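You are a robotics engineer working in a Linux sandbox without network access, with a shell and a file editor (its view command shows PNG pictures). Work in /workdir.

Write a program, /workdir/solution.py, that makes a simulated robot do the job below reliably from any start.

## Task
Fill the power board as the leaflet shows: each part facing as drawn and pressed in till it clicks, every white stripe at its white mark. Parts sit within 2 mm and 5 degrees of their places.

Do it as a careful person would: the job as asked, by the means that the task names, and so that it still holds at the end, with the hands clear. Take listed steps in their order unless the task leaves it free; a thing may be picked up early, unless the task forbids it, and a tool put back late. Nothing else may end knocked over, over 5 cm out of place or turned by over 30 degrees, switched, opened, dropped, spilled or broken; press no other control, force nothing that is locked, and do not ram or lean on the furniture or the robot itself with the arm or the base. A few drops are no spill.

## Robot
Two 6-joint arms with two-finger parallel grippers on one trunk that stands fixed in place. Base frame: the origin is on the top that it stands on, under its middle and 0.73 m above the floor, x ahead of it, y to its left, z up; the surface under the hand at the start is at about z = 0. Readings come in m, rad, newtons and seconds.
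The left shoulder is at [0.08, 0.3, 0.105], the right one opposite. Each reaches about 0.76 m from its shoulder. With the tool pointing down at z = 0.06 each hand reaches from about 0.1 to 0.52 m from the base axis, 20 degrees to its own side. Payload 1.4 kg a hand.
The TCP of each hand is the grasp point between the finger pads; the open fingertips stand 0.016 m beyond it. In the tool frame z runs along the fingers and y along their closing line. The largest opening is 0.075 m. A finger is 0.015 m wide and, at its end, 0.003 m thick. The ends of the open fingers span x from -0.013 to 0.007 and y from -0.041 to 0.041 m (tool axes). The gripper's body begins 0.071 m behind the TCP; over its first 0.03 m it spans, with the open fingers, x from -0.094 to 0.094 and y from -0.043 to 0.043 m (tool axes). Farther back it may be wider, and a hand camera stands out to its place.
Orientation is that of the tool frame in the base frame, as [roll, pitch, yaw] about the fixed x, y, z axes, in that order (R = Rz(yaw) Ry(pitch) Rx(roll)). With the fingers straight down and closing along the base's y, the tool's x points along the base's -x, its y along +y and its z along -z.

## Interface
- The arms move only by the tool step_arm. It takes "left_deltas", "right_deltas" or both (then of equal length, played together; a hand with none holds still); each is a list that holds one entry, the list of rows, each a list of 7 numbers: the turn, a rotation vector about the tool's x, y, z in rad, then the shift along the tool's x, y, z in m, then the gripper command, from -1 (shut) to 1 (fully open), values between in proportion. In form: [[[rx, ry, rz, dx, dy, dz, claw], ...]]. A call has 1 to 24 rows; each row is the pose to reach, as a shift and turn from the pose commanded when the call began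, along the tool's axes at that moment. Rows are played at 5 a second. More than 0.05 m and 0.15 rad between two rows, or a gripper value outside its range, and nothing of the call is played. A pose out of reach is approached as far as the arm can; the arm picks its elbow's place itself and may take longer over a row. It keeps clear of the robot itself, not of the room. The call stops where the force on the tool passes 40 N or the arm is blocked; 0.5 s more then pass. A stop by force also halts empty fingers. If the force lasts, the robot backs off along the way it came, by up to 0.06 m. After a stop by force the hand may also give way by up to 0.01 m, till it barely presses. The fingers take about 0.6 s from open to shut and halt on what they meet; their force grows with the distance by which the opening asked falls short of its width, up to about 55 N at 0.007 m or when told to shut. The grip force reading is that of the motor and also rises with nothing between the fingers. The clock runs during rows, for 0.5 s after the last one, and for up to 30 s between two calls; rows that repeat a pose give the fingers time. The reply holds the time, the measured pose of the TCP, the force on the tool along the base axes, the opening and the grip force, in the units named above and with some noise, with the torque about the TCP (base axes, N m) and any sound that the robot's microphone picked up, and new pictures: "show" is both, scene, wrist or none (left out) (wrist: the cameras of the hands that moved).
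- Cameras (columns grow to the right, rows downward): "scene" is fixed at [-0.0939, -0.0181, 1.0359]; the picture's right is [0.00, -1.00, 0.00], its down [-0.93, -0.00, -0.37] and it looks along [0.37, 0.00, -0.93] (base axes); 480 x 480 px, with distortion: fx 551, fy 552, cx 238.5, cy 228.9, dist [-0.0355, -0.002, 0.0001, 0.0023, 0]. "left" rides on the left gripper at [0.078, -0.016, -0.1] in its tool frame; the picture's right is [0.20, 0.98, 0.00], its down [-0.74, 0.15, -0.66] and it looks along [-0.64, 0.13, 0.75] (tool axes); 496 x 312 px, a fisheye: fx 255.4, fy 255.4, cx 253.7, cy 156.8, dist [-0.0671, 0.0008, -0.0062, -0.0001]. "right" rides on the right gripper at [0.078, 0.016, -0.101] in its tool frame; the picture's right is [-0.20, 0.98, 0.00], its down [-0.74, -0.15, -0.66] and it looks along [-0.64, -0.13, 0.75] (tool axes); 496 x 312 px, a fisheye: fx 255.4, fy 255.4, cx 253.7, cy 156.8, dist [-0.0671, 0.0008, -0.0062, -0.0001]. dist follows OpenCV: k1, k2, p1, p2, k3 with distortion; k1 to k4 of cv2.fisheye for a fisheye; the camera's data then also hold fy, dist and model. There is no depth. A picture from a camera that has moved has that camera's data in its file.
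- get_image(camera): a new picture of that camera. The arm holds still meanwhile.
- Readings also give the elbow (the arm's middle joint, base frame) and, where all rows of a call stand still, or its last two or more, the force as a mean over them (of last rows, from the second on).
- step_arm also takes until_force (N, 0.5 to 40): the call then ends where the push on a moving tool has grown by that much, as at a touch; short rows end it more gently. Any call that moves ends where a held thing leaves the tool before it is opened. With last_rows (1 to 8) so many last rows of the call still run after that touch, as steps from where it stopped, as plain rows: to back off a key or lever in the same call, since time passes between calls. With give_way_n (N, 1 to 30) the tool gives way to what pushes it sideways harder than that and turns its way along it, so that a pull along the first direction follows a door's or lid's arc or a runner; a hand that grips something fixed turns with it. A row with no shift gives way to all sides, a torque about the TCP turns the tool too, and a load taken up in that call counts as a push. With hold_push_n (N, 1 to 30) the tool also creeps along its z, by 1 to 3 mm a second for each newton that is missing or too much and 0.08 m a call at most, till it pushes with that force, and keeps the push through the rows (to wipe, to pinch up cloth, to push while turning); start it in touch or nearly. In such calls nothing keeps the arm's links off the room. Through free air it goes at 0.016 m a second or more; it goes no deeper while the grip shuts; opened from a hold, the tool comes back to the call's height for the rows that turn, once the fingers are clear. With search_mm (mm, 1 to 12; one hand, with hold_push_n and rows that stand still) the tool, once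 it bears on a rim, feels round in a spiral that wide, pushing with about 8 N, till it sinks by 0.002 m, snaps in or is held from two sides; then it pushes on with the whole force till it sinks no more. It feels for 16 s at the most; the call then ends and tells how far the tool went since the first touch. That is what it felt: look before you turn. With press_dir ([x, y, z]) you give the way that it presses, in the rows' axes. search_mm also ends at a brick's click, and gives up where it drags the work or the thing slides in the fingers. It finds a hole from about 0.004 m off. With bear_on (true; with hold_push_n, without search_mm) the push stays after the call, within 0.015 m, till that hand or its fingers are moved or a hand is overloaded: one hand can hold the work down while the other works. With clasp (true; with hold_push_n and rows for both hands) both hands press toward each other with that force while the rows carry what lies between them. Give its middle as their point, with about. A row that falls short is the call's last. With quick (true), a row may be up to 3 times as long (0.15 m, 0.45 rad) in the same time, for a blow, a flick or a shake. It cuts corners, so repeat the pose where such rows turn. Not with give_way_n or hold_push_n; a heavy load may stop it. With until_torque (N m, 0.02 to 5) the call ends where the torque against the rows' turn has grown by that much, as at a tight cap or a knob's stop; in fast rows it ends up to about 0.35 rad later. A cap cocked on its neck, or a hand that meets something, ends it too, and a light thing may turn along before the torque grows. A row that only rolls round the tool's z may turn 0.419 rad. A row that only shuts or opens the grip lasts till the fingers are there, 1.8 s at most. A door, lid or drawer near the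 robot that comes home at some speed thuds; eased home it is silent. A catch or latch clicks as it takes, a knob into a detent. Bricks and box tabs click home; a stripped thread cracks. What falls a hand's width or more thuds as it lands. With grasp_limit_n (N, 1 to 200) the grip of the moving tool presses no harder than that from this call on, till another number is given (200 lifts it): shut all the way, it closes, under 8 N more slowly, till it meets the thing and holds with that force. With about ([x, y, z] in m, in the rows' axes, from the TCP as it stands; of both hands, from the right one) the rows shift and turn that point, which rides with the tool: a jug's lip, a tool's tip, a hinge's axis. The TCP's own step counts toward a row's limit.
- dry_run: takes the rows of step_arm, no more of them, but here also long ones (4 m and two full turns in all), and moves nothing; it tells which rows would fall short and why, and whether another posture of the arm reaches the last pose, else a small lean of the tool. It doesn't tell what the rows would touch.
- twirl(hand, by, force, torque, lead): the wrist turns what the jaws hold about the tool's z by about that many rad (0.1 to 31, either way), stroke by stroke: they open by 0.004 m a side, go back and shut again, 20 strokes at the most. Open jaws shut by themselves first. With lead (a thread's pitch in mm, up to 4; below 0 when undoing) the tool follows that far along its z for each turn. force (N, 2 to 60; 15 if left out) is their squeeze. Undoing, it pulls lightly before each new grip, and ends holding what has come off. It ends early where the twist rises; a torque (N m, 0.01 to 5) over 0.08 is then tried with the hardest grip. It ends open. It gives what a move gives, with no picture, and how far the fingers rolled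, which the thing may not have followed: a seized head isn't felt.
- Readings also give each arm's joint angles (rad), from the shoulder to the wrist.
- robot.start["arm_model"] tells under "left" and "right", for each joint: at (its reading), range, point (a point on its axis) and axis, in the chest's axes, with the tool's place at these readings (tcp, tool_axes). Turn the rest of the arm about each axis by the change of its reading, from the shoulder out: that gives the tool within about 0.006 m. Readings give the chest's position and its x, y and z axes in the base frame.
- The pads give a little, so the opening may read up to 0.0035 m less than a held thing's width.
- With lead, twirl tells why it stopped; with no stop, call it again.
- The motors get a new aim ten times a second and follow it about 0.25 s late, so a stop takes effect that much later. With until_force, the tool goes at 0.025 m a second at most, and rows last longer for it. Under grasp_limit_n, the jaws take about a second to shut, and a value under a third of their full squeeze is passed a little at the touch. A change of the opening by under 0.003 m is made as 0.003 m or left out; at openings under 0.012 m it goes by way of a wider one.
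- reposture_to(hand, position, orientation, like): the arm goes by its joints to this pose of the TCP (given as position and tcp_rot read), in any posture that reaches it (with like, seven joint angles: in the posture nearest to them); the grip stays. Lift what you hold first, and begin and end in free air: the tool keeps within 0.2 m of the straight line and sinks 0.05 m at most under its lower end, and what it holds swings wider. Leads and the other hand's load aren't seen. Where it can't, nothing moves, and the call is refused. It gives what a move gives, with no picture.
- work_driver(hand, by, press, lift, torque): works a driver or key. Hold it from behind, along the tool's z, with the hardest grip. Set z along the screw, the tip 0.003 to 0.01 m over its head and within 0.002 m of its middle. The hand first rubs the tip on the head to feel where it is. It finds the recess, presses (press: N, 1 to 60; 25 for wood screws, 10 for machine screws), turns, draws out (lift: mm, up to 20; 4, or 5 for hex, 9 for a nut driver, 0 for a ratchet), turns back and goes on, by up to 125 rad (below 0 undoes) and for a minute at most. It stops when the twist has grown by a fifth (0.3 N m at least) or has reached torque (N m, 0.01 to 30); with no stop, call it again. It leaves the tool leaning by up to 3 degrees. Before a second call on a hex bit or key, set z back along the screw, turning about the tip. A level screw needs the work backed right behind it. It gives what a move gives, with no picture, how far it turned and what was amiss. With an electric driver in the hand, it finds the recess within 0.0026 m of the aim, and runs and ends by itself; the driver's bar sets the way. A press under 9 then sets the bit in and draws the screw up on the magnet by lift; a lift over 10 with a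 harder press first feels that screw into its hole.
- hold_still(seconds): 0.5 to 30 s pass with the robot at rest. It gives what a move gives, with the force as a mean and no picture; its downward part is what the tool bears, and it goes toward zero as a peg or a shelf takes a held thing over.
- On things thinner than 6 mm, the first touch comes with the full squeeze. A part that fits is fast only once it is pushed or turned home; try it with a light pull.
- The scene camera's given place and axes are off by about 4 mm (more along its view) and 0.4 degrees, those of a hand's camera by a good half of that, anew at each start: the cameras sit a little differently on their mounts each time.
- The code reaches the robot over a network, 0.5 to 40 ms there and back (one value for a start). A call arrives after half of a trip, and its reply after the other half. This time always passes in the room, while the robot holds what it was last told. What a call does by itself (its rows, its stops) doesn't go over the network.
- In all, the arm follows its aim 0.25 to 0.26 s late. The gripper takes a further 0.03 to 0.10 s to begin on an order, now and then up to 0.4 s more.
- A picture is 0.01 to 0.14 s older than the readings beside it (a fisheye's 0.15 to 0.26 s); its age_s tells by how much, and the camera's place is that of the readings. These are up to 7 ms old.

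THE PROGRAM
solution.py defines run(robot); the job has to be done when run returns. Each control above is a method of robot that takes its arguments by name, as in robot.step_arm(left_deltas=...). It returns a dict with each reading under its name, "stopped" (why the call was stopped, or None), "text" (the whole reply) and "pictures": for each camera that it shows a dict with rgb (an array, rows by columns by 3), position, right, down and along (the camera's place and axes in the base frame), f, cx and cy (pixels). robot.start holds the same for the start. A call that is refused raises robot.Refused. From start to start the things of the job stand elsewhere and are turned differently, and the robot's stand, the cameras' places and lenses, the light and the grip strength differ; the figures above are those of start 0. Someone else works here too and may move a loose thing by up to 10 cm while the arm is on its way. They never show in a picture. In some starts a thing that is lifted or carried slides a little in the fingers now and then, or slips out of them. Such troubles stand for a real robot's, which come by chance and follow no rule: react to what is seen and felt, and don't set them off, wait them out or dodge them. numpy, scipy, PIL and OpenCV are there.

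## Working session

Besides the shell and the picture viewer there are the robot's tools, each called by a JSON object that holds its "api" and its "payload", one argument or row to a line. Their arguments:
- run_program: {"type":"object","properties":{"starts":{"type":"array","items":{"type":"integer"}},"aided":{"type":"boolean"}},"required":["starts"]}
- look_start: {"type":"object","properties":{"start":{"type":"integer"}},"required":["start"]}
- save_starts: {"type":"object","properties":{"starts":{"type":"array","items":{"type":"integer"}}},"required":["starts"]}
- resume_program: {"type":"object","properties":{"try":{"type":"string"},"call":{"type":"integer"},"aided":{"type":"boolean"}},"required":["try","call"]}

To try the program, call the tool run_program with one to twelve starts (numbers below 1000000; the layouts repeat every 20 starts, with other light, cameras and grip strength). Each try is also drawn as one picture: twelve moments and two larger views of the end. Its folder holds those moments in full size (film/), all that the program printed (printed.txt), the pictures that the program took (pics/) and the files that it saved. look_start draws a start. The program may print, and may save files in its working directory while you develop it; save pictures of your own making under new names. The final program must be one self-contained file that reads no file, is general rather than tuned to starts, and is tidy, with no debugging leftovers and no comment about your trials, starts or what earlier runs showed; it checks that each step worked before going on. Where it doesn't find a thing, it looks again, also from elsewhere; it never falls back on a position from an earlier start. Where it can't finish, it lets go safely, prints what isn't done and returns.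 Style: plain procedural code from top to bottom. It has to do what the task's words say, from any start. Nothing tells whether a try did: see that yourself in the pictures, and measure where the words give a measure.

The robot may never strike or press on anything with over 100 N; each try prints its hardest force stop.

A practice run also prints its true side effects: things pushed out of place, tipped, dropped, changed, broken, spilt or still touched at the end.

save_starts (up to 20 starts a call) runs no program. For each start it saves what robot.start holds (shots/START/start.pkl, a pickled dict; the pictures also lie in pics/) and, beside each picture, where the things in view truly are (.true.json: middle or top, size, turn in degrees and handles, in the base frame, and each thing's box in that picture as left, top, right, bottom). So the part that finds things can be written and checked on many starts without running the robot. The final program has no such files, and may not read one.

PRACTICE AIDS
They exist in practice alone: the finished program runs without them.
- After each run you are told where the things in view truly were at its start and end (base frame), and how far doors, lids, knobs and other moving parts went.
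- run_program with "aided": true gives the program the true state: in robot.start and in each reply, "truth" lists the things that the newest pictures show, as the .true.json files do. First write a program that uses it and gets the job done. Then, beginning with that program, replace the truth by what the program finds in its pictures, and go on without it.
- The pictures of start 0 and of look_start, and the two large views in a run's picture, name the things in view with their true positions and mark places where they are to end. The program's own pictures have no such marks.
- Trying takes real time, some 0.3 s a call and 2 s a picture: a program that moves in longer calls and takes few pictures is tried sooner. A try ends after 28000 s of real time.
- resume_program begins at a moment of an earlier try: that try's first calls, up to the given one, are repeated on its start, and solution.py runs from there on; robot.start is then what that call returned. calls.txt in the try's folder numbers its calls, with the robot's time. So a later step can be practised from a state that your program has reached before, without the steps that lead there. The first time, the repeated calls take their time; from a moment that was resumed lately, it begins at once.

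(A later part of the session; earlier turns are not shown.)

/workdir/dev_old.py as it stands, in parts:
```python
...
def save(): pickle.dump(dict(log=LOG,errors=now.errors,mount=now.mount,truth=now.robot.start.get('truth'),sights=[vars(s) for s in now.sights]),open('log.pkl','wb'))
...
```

```bash
cd /workdir && python fv.py 022_17 49-62; cp v/a.png /tmp/a1.png; python fv.py 022_11 42-49; python - <<'E'
from PIL import Image
a,b=Image.open('/tmp/a1.png'),Image.open('/workdir/v/a.png'); c=Image.new('RGB',(a.width,a.height+b.height)); c.paste(a,(0,0)); c.paste(b,(0,a.height)); c.save('/workdir/v/a.png')
E
T(){ awk "/^FILL $2 /{f=1} /^FILL $(($2+1)) /{f=0} f" runs/022_start$1/trace.txt | sed "s/\['stops so far[^]]*\]//"; }; T 17 4 | awk '/^HAND_OVER/{f=1} f' | grep -v view | cut -c1-140 | head -19;  T 11 3 | grep -e way -e '=>' -e fit# -e close_on -e '  settle' | cut -c1-140 | sed -n '14,44p'
```

```text
HAND_OVER right terminal block 435.5
    437.1 grip/hand_over   l p[298.9,421.0,170.5] e[-5,15,-17,9,4,-9] f[-1.8,-2.0,-1.6] w30.4
    440.1 follow/travel   r p[274.2,21.4,125.4] e[-4,22,-21,2,-22,-24] f[-4.9,-1.7,0.7] w30.7
    444.4 follow/travel   l p[240.4,45.4,172.3] e[2,15,9,-12,-11,-14] f[0.6,0.5,1.7] w30.4
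  fit#49 termi s0.83 t[0.2,-0.0,0.8] d[-0.1,0.8,-1.2] [0.0,-7.0,-7.0,-7.0] true[1,-3,3]y-121t44
  fit#50 termi s0.97 t[0.2,-1.9,1.2] d[0.6,-2.7,3.7] [0.0,-7.0,-7.0,-7.0] true[1,0,-1]y-121t44
    447.0 follow/glide   l p[249.2,39.0,155.5] e[-11,-14,13,-14,9,-10] f[0.8,-2.4,2.5] w30.4
    448.1 follow/settle   l p[250.9,40.1,152.0] e[-6,11,9,-9,14,10] f[-0.6,0.9,1.1] w30.4
    449.3 follow/settle   l p[250.6,40.5,152.2] e[-5,-21,8,-8,-16,4] f[1.1,-2.2,1.0] w30.4
    450.4 follow/settle   l p[250.0,40.0,153.3] e[-4,-16,8,-7,-9,-14] f[0.7,-2.5,0.7] w30.4
  settle [0.2,-0.1,-0.4][0.9,-0.9,1.4] -> [0.1,0.1,0.7][-0.0,0.2,-0.6]
  fit#51 termi s0.77 t[1.1,-2.3,1.6] d[0.8,-0.8,5.9] [0.0,-7.0,-7.0,-7.0] true[0,-3,-3]y-121t44
    452.7 follow/glide   l p[259.3,36.5,135.6] e[-6,11,14,-13,15,-10] f[-1.7,-0.4,1.9] w30.4
  settle [-0.1,0.1,-0.0][0.1,-0.4,-0.8] -> [-0.1,0.1,-0.0][0.1,-0.4,-0.8]
    454.0 grip/close_on   l p[259.7,36.5,135.6] e[-6,10,14,-11,13,-7] f[-1.5,-0.9,1.9] w15.1
    455.3 grip/let_go   r p[275.6,22.4,125.6] e[-4,15,-13,2,-16,-15] f[-4.3,-1.4,-0.8] w41.8
    457.1 follow/glide   r p[297.6,-11.9,153.2] e[-8,19,-15,16,13,-14] f[-6.2,-0.2,-0.6] w41.8
    459.2 follow/glide   l p[247.8,44.4,161.3] e[3,-19,-18,12,9,5] f[1.9,0.3,-2.9] w15.1
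  fit#52 termi s0.94 t[26.9,-3.4,1.2] d[6.2,-2.3,-9.9] [0.0,-7.0,-5.52,-7.0] true[-7,0,7]y-121t44
  fit#41 relay s0.85 t[-0.4,-7.3,0.3] d[0.5,0.1,2.3] [0.0,-1.39,-4.86,-4.87] true[-2,-1,1]y-74t110
=> Pl
 way left 1 7.2 over w28 hold5.0 take w16 hold5.6
  fit#42 relay s0.69 t[-0.0,-1.0,0.1] d[0.1,0.2,0.6] [0.0,-0.97,-3.4,-3.41] true[0,-1,1]y-21t77
  fit#43 relay s0.73 t[-0.1,5.1,0.9] d[-0.1,-1.1,2.0] [0.0,-6.71,-6.4,-5.79] true[0,1,-1]y-21t77
  settle [0.0,-0.2,0.0][-0.8,-0.5,-0.2] -> [0.0,-0.2,0.0][-0.8,-0.5,-0.2]
  fit#44 relay s0.79 t[0.0,1.2,-1.3] d[-0.9,0.8,3.5] [0.0,-7.0,-7.0,-7.0] true[1,-1,-2]y-21t77
  settle [2.1,-1.3,-1.4][-3.4,-13.8,4.7] -> [2.1,-1.0,-1.4][-3.2,-13.4,4.2]
    427.1 grip/close_on   r p[259.9,78.8,113.1] e[14,0,-34,-42,-37,-15] f[-3.0,-8.8,-0.3] w0.0
    428.4 grip/close_on   r p[256.5,87.4,126.5] e[8,-1,-8,-26,-7,-8] f[-1.1,-1.4,0.1] w30.0
  fit#45 relay s0.71 t[-0.5,-0.2,-0.2] d[0.1,0.1,0.4] [0.0,-4.9,-4.9,-4.87] true[0,-1,1]y-21t76
=> Hl!
 way left 1 12.7 over w28 hold5.0 take w29 hold5.5
  fit#46 relay s0.30 t[0.4,0.4,-0.0] d[0.4,-0.1,0.1] [0.0,-3.44,-3.44,-3.42] true[-2,0,0]y26t70
  fit#47 relay s1.33 t[1.5,8.5,2.2] d[-0.5,1.8,0.9] [0.0,-7.0,-6.15,-6.31] true[-2,-2,0]y26t70
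  settle [-0.0,0.2,0.1][0.8,0.6,0.1] -> [-0.0,0.2,0.1][0.8,0.6,0.1]
  fit#48 relay s0.84 t[0.3,2.0,0.5] d[-0.1,2.5,0.6] [0.0,-7.0,-7.0,-7.0] true[-2,-3,0]y26t70
  settle [-0.2,0.3,-0.2][0.7,0.3,0.2] -> [-0.2,0.3,-0.2][0.7,0.3,0.2]
    453.0 grip/close_on   r p[364.3,30.8,132.7] e[6,9,-15,-18,-10,10] f[-2.8,-2.6,1.5] w35.2
    454.3 grip/close_on   r p[364.4,31.0,133.0] e[6,9,-14,-18,-10,11] f[-2.2,-1.9,-0.1] w43.2
  fit#49 relay s0.32 t[0.4,-1.2,-0.2] d[1.4,-0.4,-0.2] [0.0,-3.42,-4.9,-4.81] true[-3,0,1]y25t70
=> Hl!
 way left 1 12.0 over w28 hold5.0 take w29 hold4.5
  fit#50 relay s0.62 t[-0.0,0.8,-0.2] d[0.8,0.7,1.2] [0.0,-2.4,-3.43,-3.36] true[0,1,2]y-21t34
  fit#51 relay s0.84 t[-0.3,5.2,0.5] d[-1.3,-1.4,3.1] [0.0,-7.0,-7.0,-6.59] true[1,2,-1]y-21t34
  settle [-0.3,-0.1,0.3][-1.3,0.7,-0.8] -> [-0.4,-0.0,-0.3][-0.2,-0.1,0.5]
  fit#52 relay s0.78 t[2.3,5.8,1.7] d[0.6,1.7,3.1] [0.0,-7.0,-7.0,-7.0] true[0,-1,-1]y-21t34
  settle [-0.4,-0.0,0.1][0.3,0.5,0.6] -> [-0.4,-0.0,0.1][0.3,0.5,0.6]
    476.1 grip/close_on   r p[209.5,-4.1,154.8] e[-6,8,-18,-22,-12,-13] f[-2.8,-2.9,-2.0] w33.4
    477.4 grip/close_on   r p[209.6,-3.8,155.1] e[-6,7,-16,-22,-11,-13] f[-2.1,-1.1,-1.8] w43.4
  fit#53 relay s0.63 t[0.1,0.3,-0.2] d[0.5,0.0,0.3] [0.0,-4.68,-4.9,-4.9] true[1,0,1]y-21t34
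```

View /workdir/v/a.png

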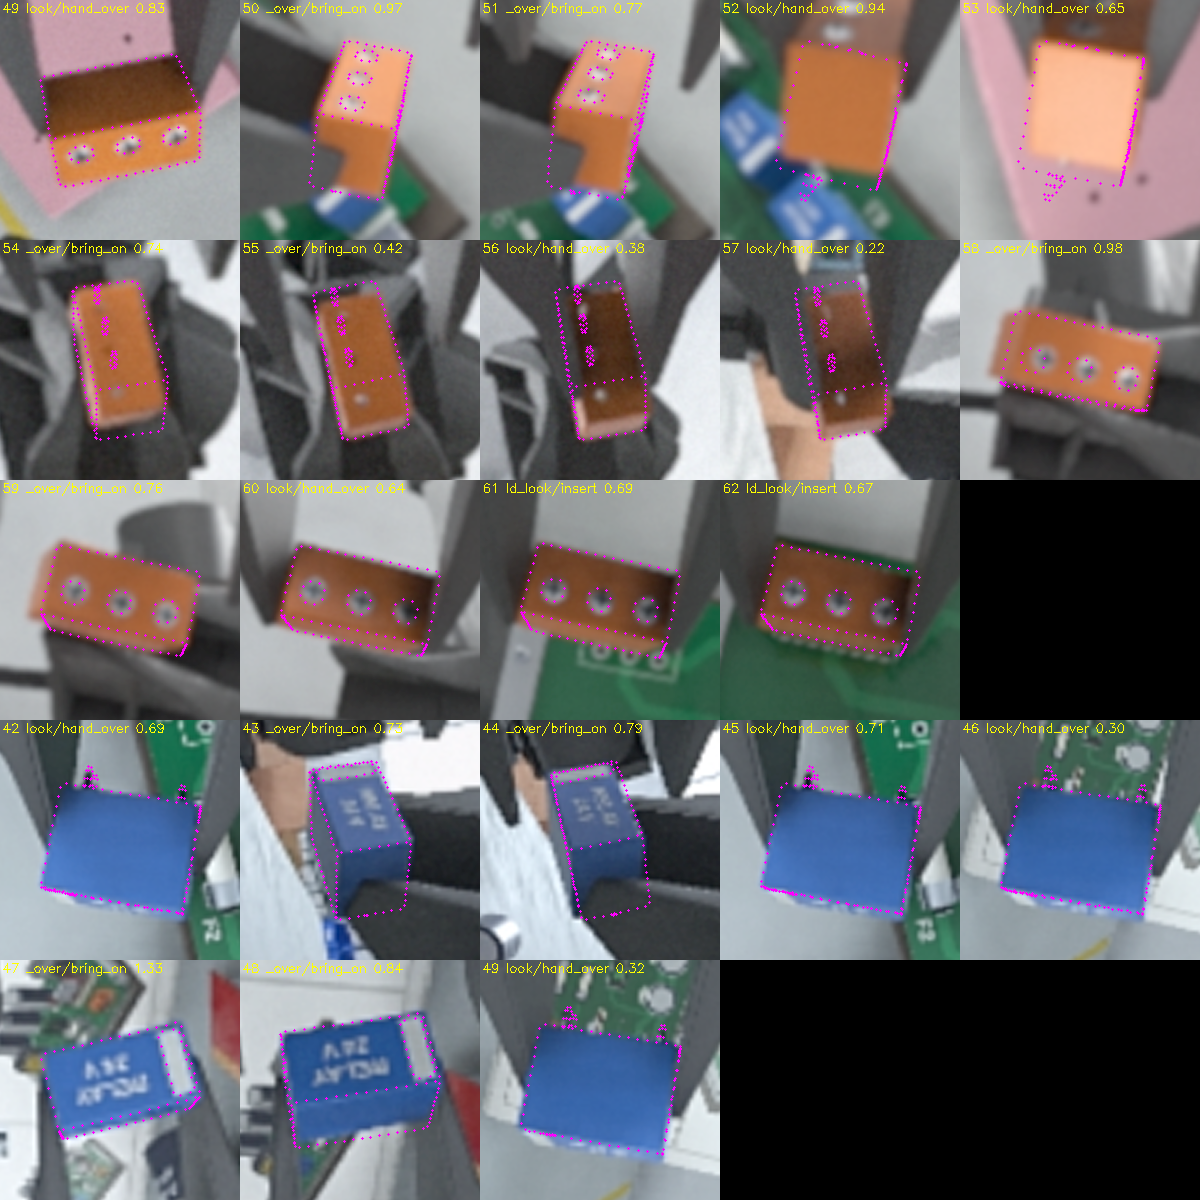

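```bash
cd /workdir; ls; wc -l src/*.py lib.py
```

```text
__pycache__
an1.py
ba.py
ba2.py
build.py
cal1.pkl
cal1.py
cal2.pkl
cal2.py
cal3.py
cal4.pkl
cam.py
carve.py
crops.py
dev.py
dev_old.py
drv.py
dry.py
dry2.py
ed.py
exp_insert.py
fake.py
fitdev.py
fits.pkl
fuses.py
fv.py
inerr.py
kin.py
lib.py
mfit.py
mosaic.png
nth.py
obs.pkl
obs.py
offl.py
ortho.py
pics
pk.py
plan1.py
plot.py
refits.py
rfv.py
runs
shots
show.py
sock.py
sol_stub.py
solution.py
src
start0
t1.py
t10.py
t11.py
t12.py
t13.py
t14.py
t15.py
t16.py
t17.py
t2.py
t3.py
t4.py
t5.py
t6.py
t7.py
t8.py
t9.py
tr.sh
truth.py
two.sh
v
   214 src/00_head.py
   125 src/05_shapes.py
   172 src/10_board.py
   167 src/15_sight.py
   147 src/20_calib.py
   161 src/25_room.py
   232 src/30_motion.py
    71 src/40_things.py
   198 src/45_looking.py
   174 src/47_finding.py
   322 src/50_grasps.py
   333 src/60_handling.py
   139 src/70_job.py
  2455 lib.py
  4910 total
```

```bash
cd /workdir; cat src/60_handling.py
```

```text
# ---------------------------------------------------------------- handling

def parked(hand):
    return joints_for(hand, pose(turn(0.3 * SIDE[hand] * Z) @ turn(-0.3 * Y) @ np.diag([-1, 1, -1]), [0.3, 0.42 * SIDE[hand], 0.17]))


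def park(hand):
    return abs(true_joints(hand) - parked(hand)).max() < 0.06 or travel(hand, parked(hand), rest=1)


def reach(hand, G):
    """Brings the hand to the pose G, and the other arm out of its way."""
    goal, other = joints_for(hand, G), OTHER[hand]
    if not within_limits(goal, 0):
        return False
    if ball_distance(body_balls(hand, goal), body_balls(other, true_joints(other))) < 0.07:
        park(other)
    return travel(hand, goal) or (park(other) and travel(hand, goal)) or (park(hand) and travel(hand, goal))


def pose_over(hand, G, way):
    """A pose some centimetres from G along the way, leant and set outward if need be, from which the arm can travel freely."""
    outward = unit((G[:3, 3] - shoulder(hand)) * [1, 1, 0])
    height, lean, out = grid(np.arange(0.02, 0.1, 0.01), np.array([0, 0.1, 0.2, 0.3, -0.15, -0.3]), np.array([0, 0.4]))
    poses = pose(Rotation.from_rotvec(lean[:, None] * np.cross(outward, Z)).as_matrix() @ G[:3, :3],
                 G[:3, 3] + height[:, None] * (way + out[:, None] * outward))
    q = joints_for(hand, poses)
    worth = np.minimum(clearance(hand, q, all_blocks()), 0.022) - 0.02 * abs(lean) - 0.015 * out - 0.1 * abs(height - 0.05)
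    return poses[np.where(within_limits(q, 0.03), worth, -1).argmax()]


def back_away(hand, way, distance=0.015):
    """Draws the hand straight back a little, and then on into free air."""
    G = true_tool(hand)
    glide(hand, shift(distance * way) @ G, 0.006, 0)
    glide(hand, pose_over(hand, G, way), rest=0)


def steering(view):
    """What takes a pose as a hand's picture has it into the pose to command."""
    return true_tool(view.hand) @ inverse(tool_in(view, view.hand))


def hold(hand, thing, T):
    thing.hand, thing.pose, now.held[hand], now.gripped[hand] = hand, inverse(T), thing, width_of(hand)


def let_go(hand, wider):
    thing, now.held[hand] = now.held[hand], None
    if thing.hand == hand:
        thing.hand, thing.pose, thing.clearness = None, inverse(board_pose()) @ pose_of(thing), None
    grip(hand, min(now.gripped[hand] + 0.002 + wider, WIDEST))


def close_on(hand, grasp, opening):
    """Shuts the fingers, and opens them again unless they have come to the width of the grasp."""
    if -0.005 < grip(hand, 0) - grasp.width < 0.002:
        return True
    grip(hand, opening)
    return False


def differs(thing, A, B, distance, angle):
    """Whether two poses of a thing lie farther apart than this."""
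    return np.linalg.norm(carry(A, thing.model.middle) - carry(B, thing.model.middle)) > distance or np.linalg.norm(gap(A, B)[:3]) > angle


def pull_out(hand, pad):
    """Draws the held part's pins out of a pad while the other hand holds that down. Where they don't come out, it lets the part go. Tells whether they have."""
    other, start, free = OTHER[hand], true_tool(hand), False
    grip(other, 0)
    G = best_pinning(other, pad)
    if G is not None and travel(other, joints_for(other, shift(0.035 * Z) @ G)):
        glide(other, G, 0.008, free=False)
        push(other, carry(G, 0.016 * Z), 18)
        glide(hand, shift(0.04 * Z) @ start, 0.005, free=False)
        free = true_tool(hand)[2, 3] - start[2, 3] > 0.022
        if not free:
            glide(hand, start, 0.005, free=False)
        push(other, carry(G, 0.016 * Z), 0)
        glide(other, shift(0.035 * Z) @ G, rest=0)
        park(other)
    if not free:
        let_go(hand, 0.012)
    return free


def pick(hand, thing, grasp):
    """Takes the thing up. Gives None where it does not lie as planned, else whether the grasp worked."""
    planned, back_out = pose_of(thing), -grasp.G[:3, 2]
    park(OTHER[hand])
    grip(hand, grasp.opening)
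    if not reach(hand, pose_over(hand, planned @ grasp.approach, unit(Z + back_out))):
        return False
    for back in (0.025, 0.004):
        view = look(hand)
        check_things(view, thing)
        outline = min(pose_of(thing) @ flips_of(thing.kind), key=lambda P: np.linalg.norm(gap(P, planned)[:3]))
        flipped = differs(thing, planned, pose_of(thing), 1, 0.5) and not thing.fumbles
        if thing.clearness is None or flipped or differs(thing, planned, outline, 0.008, 0.17):
            if back < 0.01:
                back_away(hand, back_out)
            return None
        G = steering(view) @ outline @ grasp.approach
        if glide(hand, G @ shift(-back * Z)):
            back_away(hand, back_out)
            return False
        settle(hand, G @ shift(-back * Z), 0.0015)
    glide(hand, G, free=False)
    if not close_on(hand, grasp, grasp.opening):
        back_away(hand, back_out)
        return False
    pad = pad_under(thing)
    hold(hand, thing, inverse(pose_of(thing)) @ outline @ grasp.T)
    free = pad is None or pull_out(hand, pad)
    back_away(hand, Z)
    if free:
        hold_look(hand, 1.3)
    return free


def hand_over(giver, thing, way):
    """Passes the thing to the other hand. Gives None where it does not sit as planned, else whether the new grasp worked."""
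    taker, planned, opening = OTHER[giver], thing.pose, min(way.take.width + 0.014, WIDEST)
    grip(taker, opening)
    if not (reach(giver, way.P @ inverse(thing.pose)) and travel(taker, joints_for(taker, pose_of(thing) @ way.take.T @ shift(-0.045 * Z)))):
        return False
    hold_look(giver)
    for back in (0.022, 0):
        view = look(taker)
        score, P = refit([view], thing, spread_about(thing.model, pose_of(thing), 0.03, 0.003), back > 0)
        if differs(thing, planned, thing.pose, 0.005, 0.14) or score < 0.1:
            glide(taker, true_tool(taker) @ shift(-0.025 * Z), rest=0)
            return None if score >= 0.1 else False
        G = steering(view) @ P @ way.take.T @ shift(-back * Z)
        glide(taker, G)
        settle(taker, G, 0.0012)
    if not close_on(taker, way.take, opening):
        glide(taker, true_tool(taker) @ shift(-0.045 * Z), rest=0)
        hold_look(giver, 1.3)
        return False
    hold(taker, thing, way.take.T)
    let_go(giver, 0.009)
    glide(giver, true_tool(giver) @ shift(-0.05 * Z), rest=0)
    glide(taker, true_tool(taker) @ shift(-0.03 * Z))
    hold_look(taker)
    return True


def shove(hand, thing, plan):
    """Sets the shut fingertips behind the part or on it, and moves it along the bench."""
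    planned, load = middle_of(thing), -4 * Z * plan.on_top
    park(OTHER[hand])
    grip(hand, 0)
    if reach(hand, pose_over(hand, plan.G, Z)):
        for height in (0.025, 0.004 * plan.on_top):
            view = look(hand)
            check_things(view, thing)
            G = steering(view) @ shift(middle_of(thing) - planned) @ plan.G
            glide(hand, shift(height * Z) @ G)
            settle(hand, shift(height * Z) @ G, 0.0015)
        J = jacobian(hand, true_joints(hand), shift(G[:3, 3] + 0.016 * G[:3, 2]))[3:]
        start, end = (shift(J / STIFFNESS @ J.T @ (load + pull * unit(plan.way)) + load / 2000 + pull * plan.way) @ G for pull in (0, 1))
        path = joints_for(hand, np.r_[[start], line(start, end)])
        if np.isfinite(path).all():
            follow(hand, path, 0.004, 0.07, 2, free=False)
            moved = (true_tool(hand) - G)[:3, 3] * [1, 1, 0] - 0.004 * unit(plan.way)
            thing.pose = inverse(board_pose()) @ shift(moved * (0.5 if plan.on_top else 1)) @ pose_of(thing)
        back_away(hand, Z)
    grip(hand, 0.03)


def put_down(hand):
    """Lays the held thing on the freest piece of bench that the hand can reach."""
    thing, blocks = now.held[hand], all_blocks()
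    x, y, lean, roll = grid(np.arange(0.16, 0.45, 0.03), SIDE[hand] * np.arange(0, 0.36, 0.03), np.array([-0.4, 0, 0.4]), np.arange(-2, 3) * 0.7)
    R = turns(2, np.arctan2(y - shoulder(hand)[1], x - shoulder(hand)[0]) + roll) @ turns(1, lean) @ np.diag([-1, 1, -1])
    low = np.r_[carry(thing.pose, thing.model.corners), hand_balls(hand, width_of(hand))[:, :3] + 0.002 * Z]
    G = pose(R, np.stack([x, y, 0.001 - (R[:, 2] @ low.T).min(1)], -1))
    G = G[reachable(hand, G, 0.03, 0.1)]
    middles = carry(G @ thing.pose, thing.model.middle[None])[:, 0]
    room = np.minimum(clearance(hand, joints_for(hand, G), blocks[1:]), 0.025) - 0.5 * middles[:, 2] - np.maximum(0.17 - middles[:, 0], 0) \
        + 0.7 * np.minimum(block_distances(np.insert(middles, 3, 0, -1)[:, None], blocks[1:])[:, 0], 0.07)
    for k in np.argsort(-room)[:4]:
        if reach(hand, pose_over(hand, G[k], Z)):
            glide(hand, G[k], 0.008, free=False)
            break
    let_go(hand, 0.014)
    back_away(hand, Z)


# ---------------------------------------------------------------- pressing parts home

def seat_of(kind):
    """The height over its place at which a part stands when it misses, its play along x and y, and its pins' reach."""
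    reach = {"control card": 27, "rectifier": 19}.get(kind, 16)
    return np.array([*{"fuse": (7, 2.5, 1), "control card": (7.4, 0.9, 1)}.get(kind, (4.7, 1.1, 1.1)), reach]) * MM


def back_off(hand, G, point):
    """A small change of every joint that lifts the point by 4 mm and otherwise only turns the tool about it."""
    twists = now.chance.normal(size=(1500, 3)) * 0.023
    steps = np.linalg.solve(jacobian(hand, joints_for(hand, G), shift(point)), np.c_[twists, np.tile(0.004 * Z, (len(twists), 1))].T).T
    stirred = np.minimum(abs(steps) / [0.011, 0.018, 0.018, 0.018, 0.018, 0.018], 1).min(1)
    return steps[(stirred - 6 * np.linalg.norm(twists, axis=1) - (steps[:, 1] > 0) - 1.0 * ~within_limits(joints_for(hand, G) + steps, 0.015)).argmax()]


def peck(hand, G, point, step):
    """Sets the tool down lightly at the pose G. Each joint comes in from the same side every time, so friction errs alike."""
    q, way = joints_for(hand, G), -np.sign(step)
    ahead, back = (leads(hand, q, sign * way) + sign * way * BACKLASH for sign in (1, -1))
    up = np.eye(6)[1] * -0.003 / np.hypot(*(point - shoulder(hand))[:2])
    hover = q - joint_errors(hand, q) + up + ahead
    rows = [hover - ahead + step + back] * 2 + [*np.linspace(hover + step, hover, 4), hover, hover, *[hover - k * up for k in (1, 2, 3.2, 3.2)]]
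    now.strained[hand] = True
    return play({hand: np.clip(rows, LIMITS[:, 0] + 0.003, LIMITS[:, 1] - 0.003)})


def sight_errors(thing, view):
    """Draws of how far (x, y, z, heading) a held part may truly be from where its hand's camera sees it."""
    ray = unit(carry(pose_in(view, thing), thing.model.middle) - view.camera[:3, 3])
    across = 0.00035 if view.marks >= 6 else 0.0007
    draws = now.chance.normal(size=(2000, 4)) * [across, across, across, 0.025 if thing.kind == "capacitor" else 0.008]
    draws[:, :3] += (0.0004 if view.paired else 0.001) * now.chance.normal(size=(2000, 1)) * ray
    return draws * np.where(np.arange(2000) % 5 == 0, 2.5, 1)[:, None]


def best_aim(kind, errors, misses):
    """Where to set the part down next (x, y, z, heading), given where it has come to stand without entering."""
    touch, play_x, play_y, arm = seat_of(kind)

    def astray(v):
        return np.hypot(v[..., 0] / play_x, v[..., 1] / play_y) + abs(v[..., 3]) * arm / play_x

    weights = np.ones(len(errors))
    for miss in misses:
        weights *= 1 - 0.8 / (1 + astray(miss + errors) ** 8)
    if misses and kind != "fuse":
        weights *= np.exp(-0.5 * ((np.median([miss[2] for miss in misses]) + errors[:, 2] - touch) / 0.0003) ** 2) + 0.01
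    weights /= weights.sum()
    aims = -np.r_[[weights @ errors], errors[now.chance.choice(len(errors), 100, p=weights)]]
    return aims[(np.exp(-0.5 * (astray(aims[:, None] + errors) / 1.2) ** 2) @ weights).argmax()]


def offset_from(place, view):
    """How far (x, y, z, heading) a hand's picture has the held part from its place."""
    return gap(place_pose(place), pose_in(view, now.held[view.hand]))[[3, 4, 5, 2]]


def press(hand, point, stands=lambda: False, twist=0):
    """Pushes ever harder at the point till the part clicks, unless it proves under a mild push to stand on its pins.
    A twist turns it to and fro meanwhile. Tells whether it clicked."""
    clicks, height = now.clicks, true_tool(hand)[2, 3]
    for force, turned in [(7, 0), (12, 0), (17, 0), (22, 0)] + [(22, k * twist) for k in (1, -2, 1) if twist] + [(26, 0), (30, 0), (34, 0)]:
        if push(hand, point, force, turned) or now.clicks > clicks or height - true_tool(hand)[2, 3] > 0.018 or (force == 12 and stands()):
            break
    push(hand, point, 0)
    return now.clicks > clicks


def press_on_top(hand, thing):
    """Lets go of the fuse on its clips and pushes it home with the shut fingertips. Tells whether it clicked."""
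    let_go(hand, 0.006)
    glide(hand, shift(0.016 * Z) @ true_tool(hand), 0.006, 0)
    grip(hand, 0)
    view = look(hand)
    score, P = refit([view], thing, spread_about(thing.model, pose_of(thing), 0.03, 0.002))
    R, top = true_tool(hand)[:3, :3], carry(steering(view) @ P, thing.model.middle) + 0.005 * Z
    G = pose(R, top - R @ (PAD + 0.008 * Z))
    if score < 0.2:
        return False
    glide(hand, shift(0.004 * Z) @ G)
    settle(hand, shift(0.004 * Z) @ G, 0.0015)
    glide(hand, shift(-0.002 * Z) @ G, 0.004, free=False)
    return press(hand, top)


def seek_and_press(hand, thing, place, view):
    """Sets the held part down on its place, again and again, till it enters and can be pressed home.
    Gives None where it has slid too far in the fingers, else whether it clicked."""
    (touch, play_x, play_y, _), watched, planned, clicks = seat_of(thing.kind), view.paired, thing.pose, now.clicks
    steer, errors, misses, bias = steering(view), sight_errors(thing, view), [], np.zeros(4)
    step = back_off(hand, true_tool(hand), pose_of(thing)[:3, 3])
    for tries in range(1, 9):
        aim = best_aim(thing.kind, errors, misses)
        P = steer @ place_pose(place) @ pose(turn((aim - bias)[3] * Z), (aim - bias)[:3] + (THROAT if thing.kind == "fuse" else touch) * Z)
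        if not within_limits(joints_for(hand, P @ inverse(thing.pose)), 0) or peck(hand, P @ inverse(thing.pose), P[:3, 3], step):
            break
        view = hold_look(hand, 0.5, watched)
        landed = offset_from(place, view)
        if now.clicks > clicks or view.score < 0.1:
            break
        if differs(thing, planned, thing.pose, 0.006, 0.2):
            return None
        if thing.kind == "fuse":
            if abs(landed[0]) < play_x and abs(landed[1]) < play_y and landed[2] < touch + 0.001:
                return press_on_top(hand, thing)
        elif np.hypot(*(landed - aim)[:2]) < 0.003:
            standing = max(landed[2] - 0.0009, touch - 0.0022)
            if press(hand, pose_of(thing)[:3, 3], lambda: offset_from(place, hold_look(hand, 0.5, watched))[2] > standing, 0.07 * (thing.kind == "capacitor")):
                break
        misses.append(landed)
        bias += np.clip(landed - aim, [-0.003, -0.003, 0, -0.05], [0.003, 0.003, 0, 0.05]) * max(0.9 / tries, 0.35)
        glide(hand, shift(max(touch + aim[2] + 0.005 - landed[2], 0.003) * Z) @ true_tool(hand), 0.004, 0)
        if not now.sure[hand]:
            glide(hand, shift(0.01 * Z) @ true_tool(hand), 0.004, 0)
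            set_aim(hand)
    return now.clicks > clicks


def insert(hand, thing, place, grasp):
    """Brings the held part over its place and presses it home. Gives None where it does not sit in the fingers as planned, else whether it clicked."""
    thing.pose = thing.pose @ inverse(grasp.same)
    planned, over = thing.pose, shift((seat_of(thing.kind)[0] + 0.008) * Z) @ place_pose(place)
    if not reach(hand, pose_over(hand, over @ inverse(thing.pose), Z)):
        return False
    view = hold_look(hand)
    if differs(thing, planned, thing.pose, 0.004, 0.15):
        return None
    glide(hand, steering(view) @ over @ inverse(thing.pose))
    watched = watch(OTHER[hand], thing)
    if not watched:
        park(OTHER[hand])
    view = hold_look(hand, 1, watched)
    clicked = None if differs(thing, planned, thing.pose, 0.006, 0.2) else seek_and_press(hand, thing, place, view)
    if clicked:
        if thing.hand:
            let_go(hand, 0.007)
        thing.place, thing.pose = place, inverse(board_pose()) @ place_pose(place)
    back_away(hand, Z)
    return clicked
```

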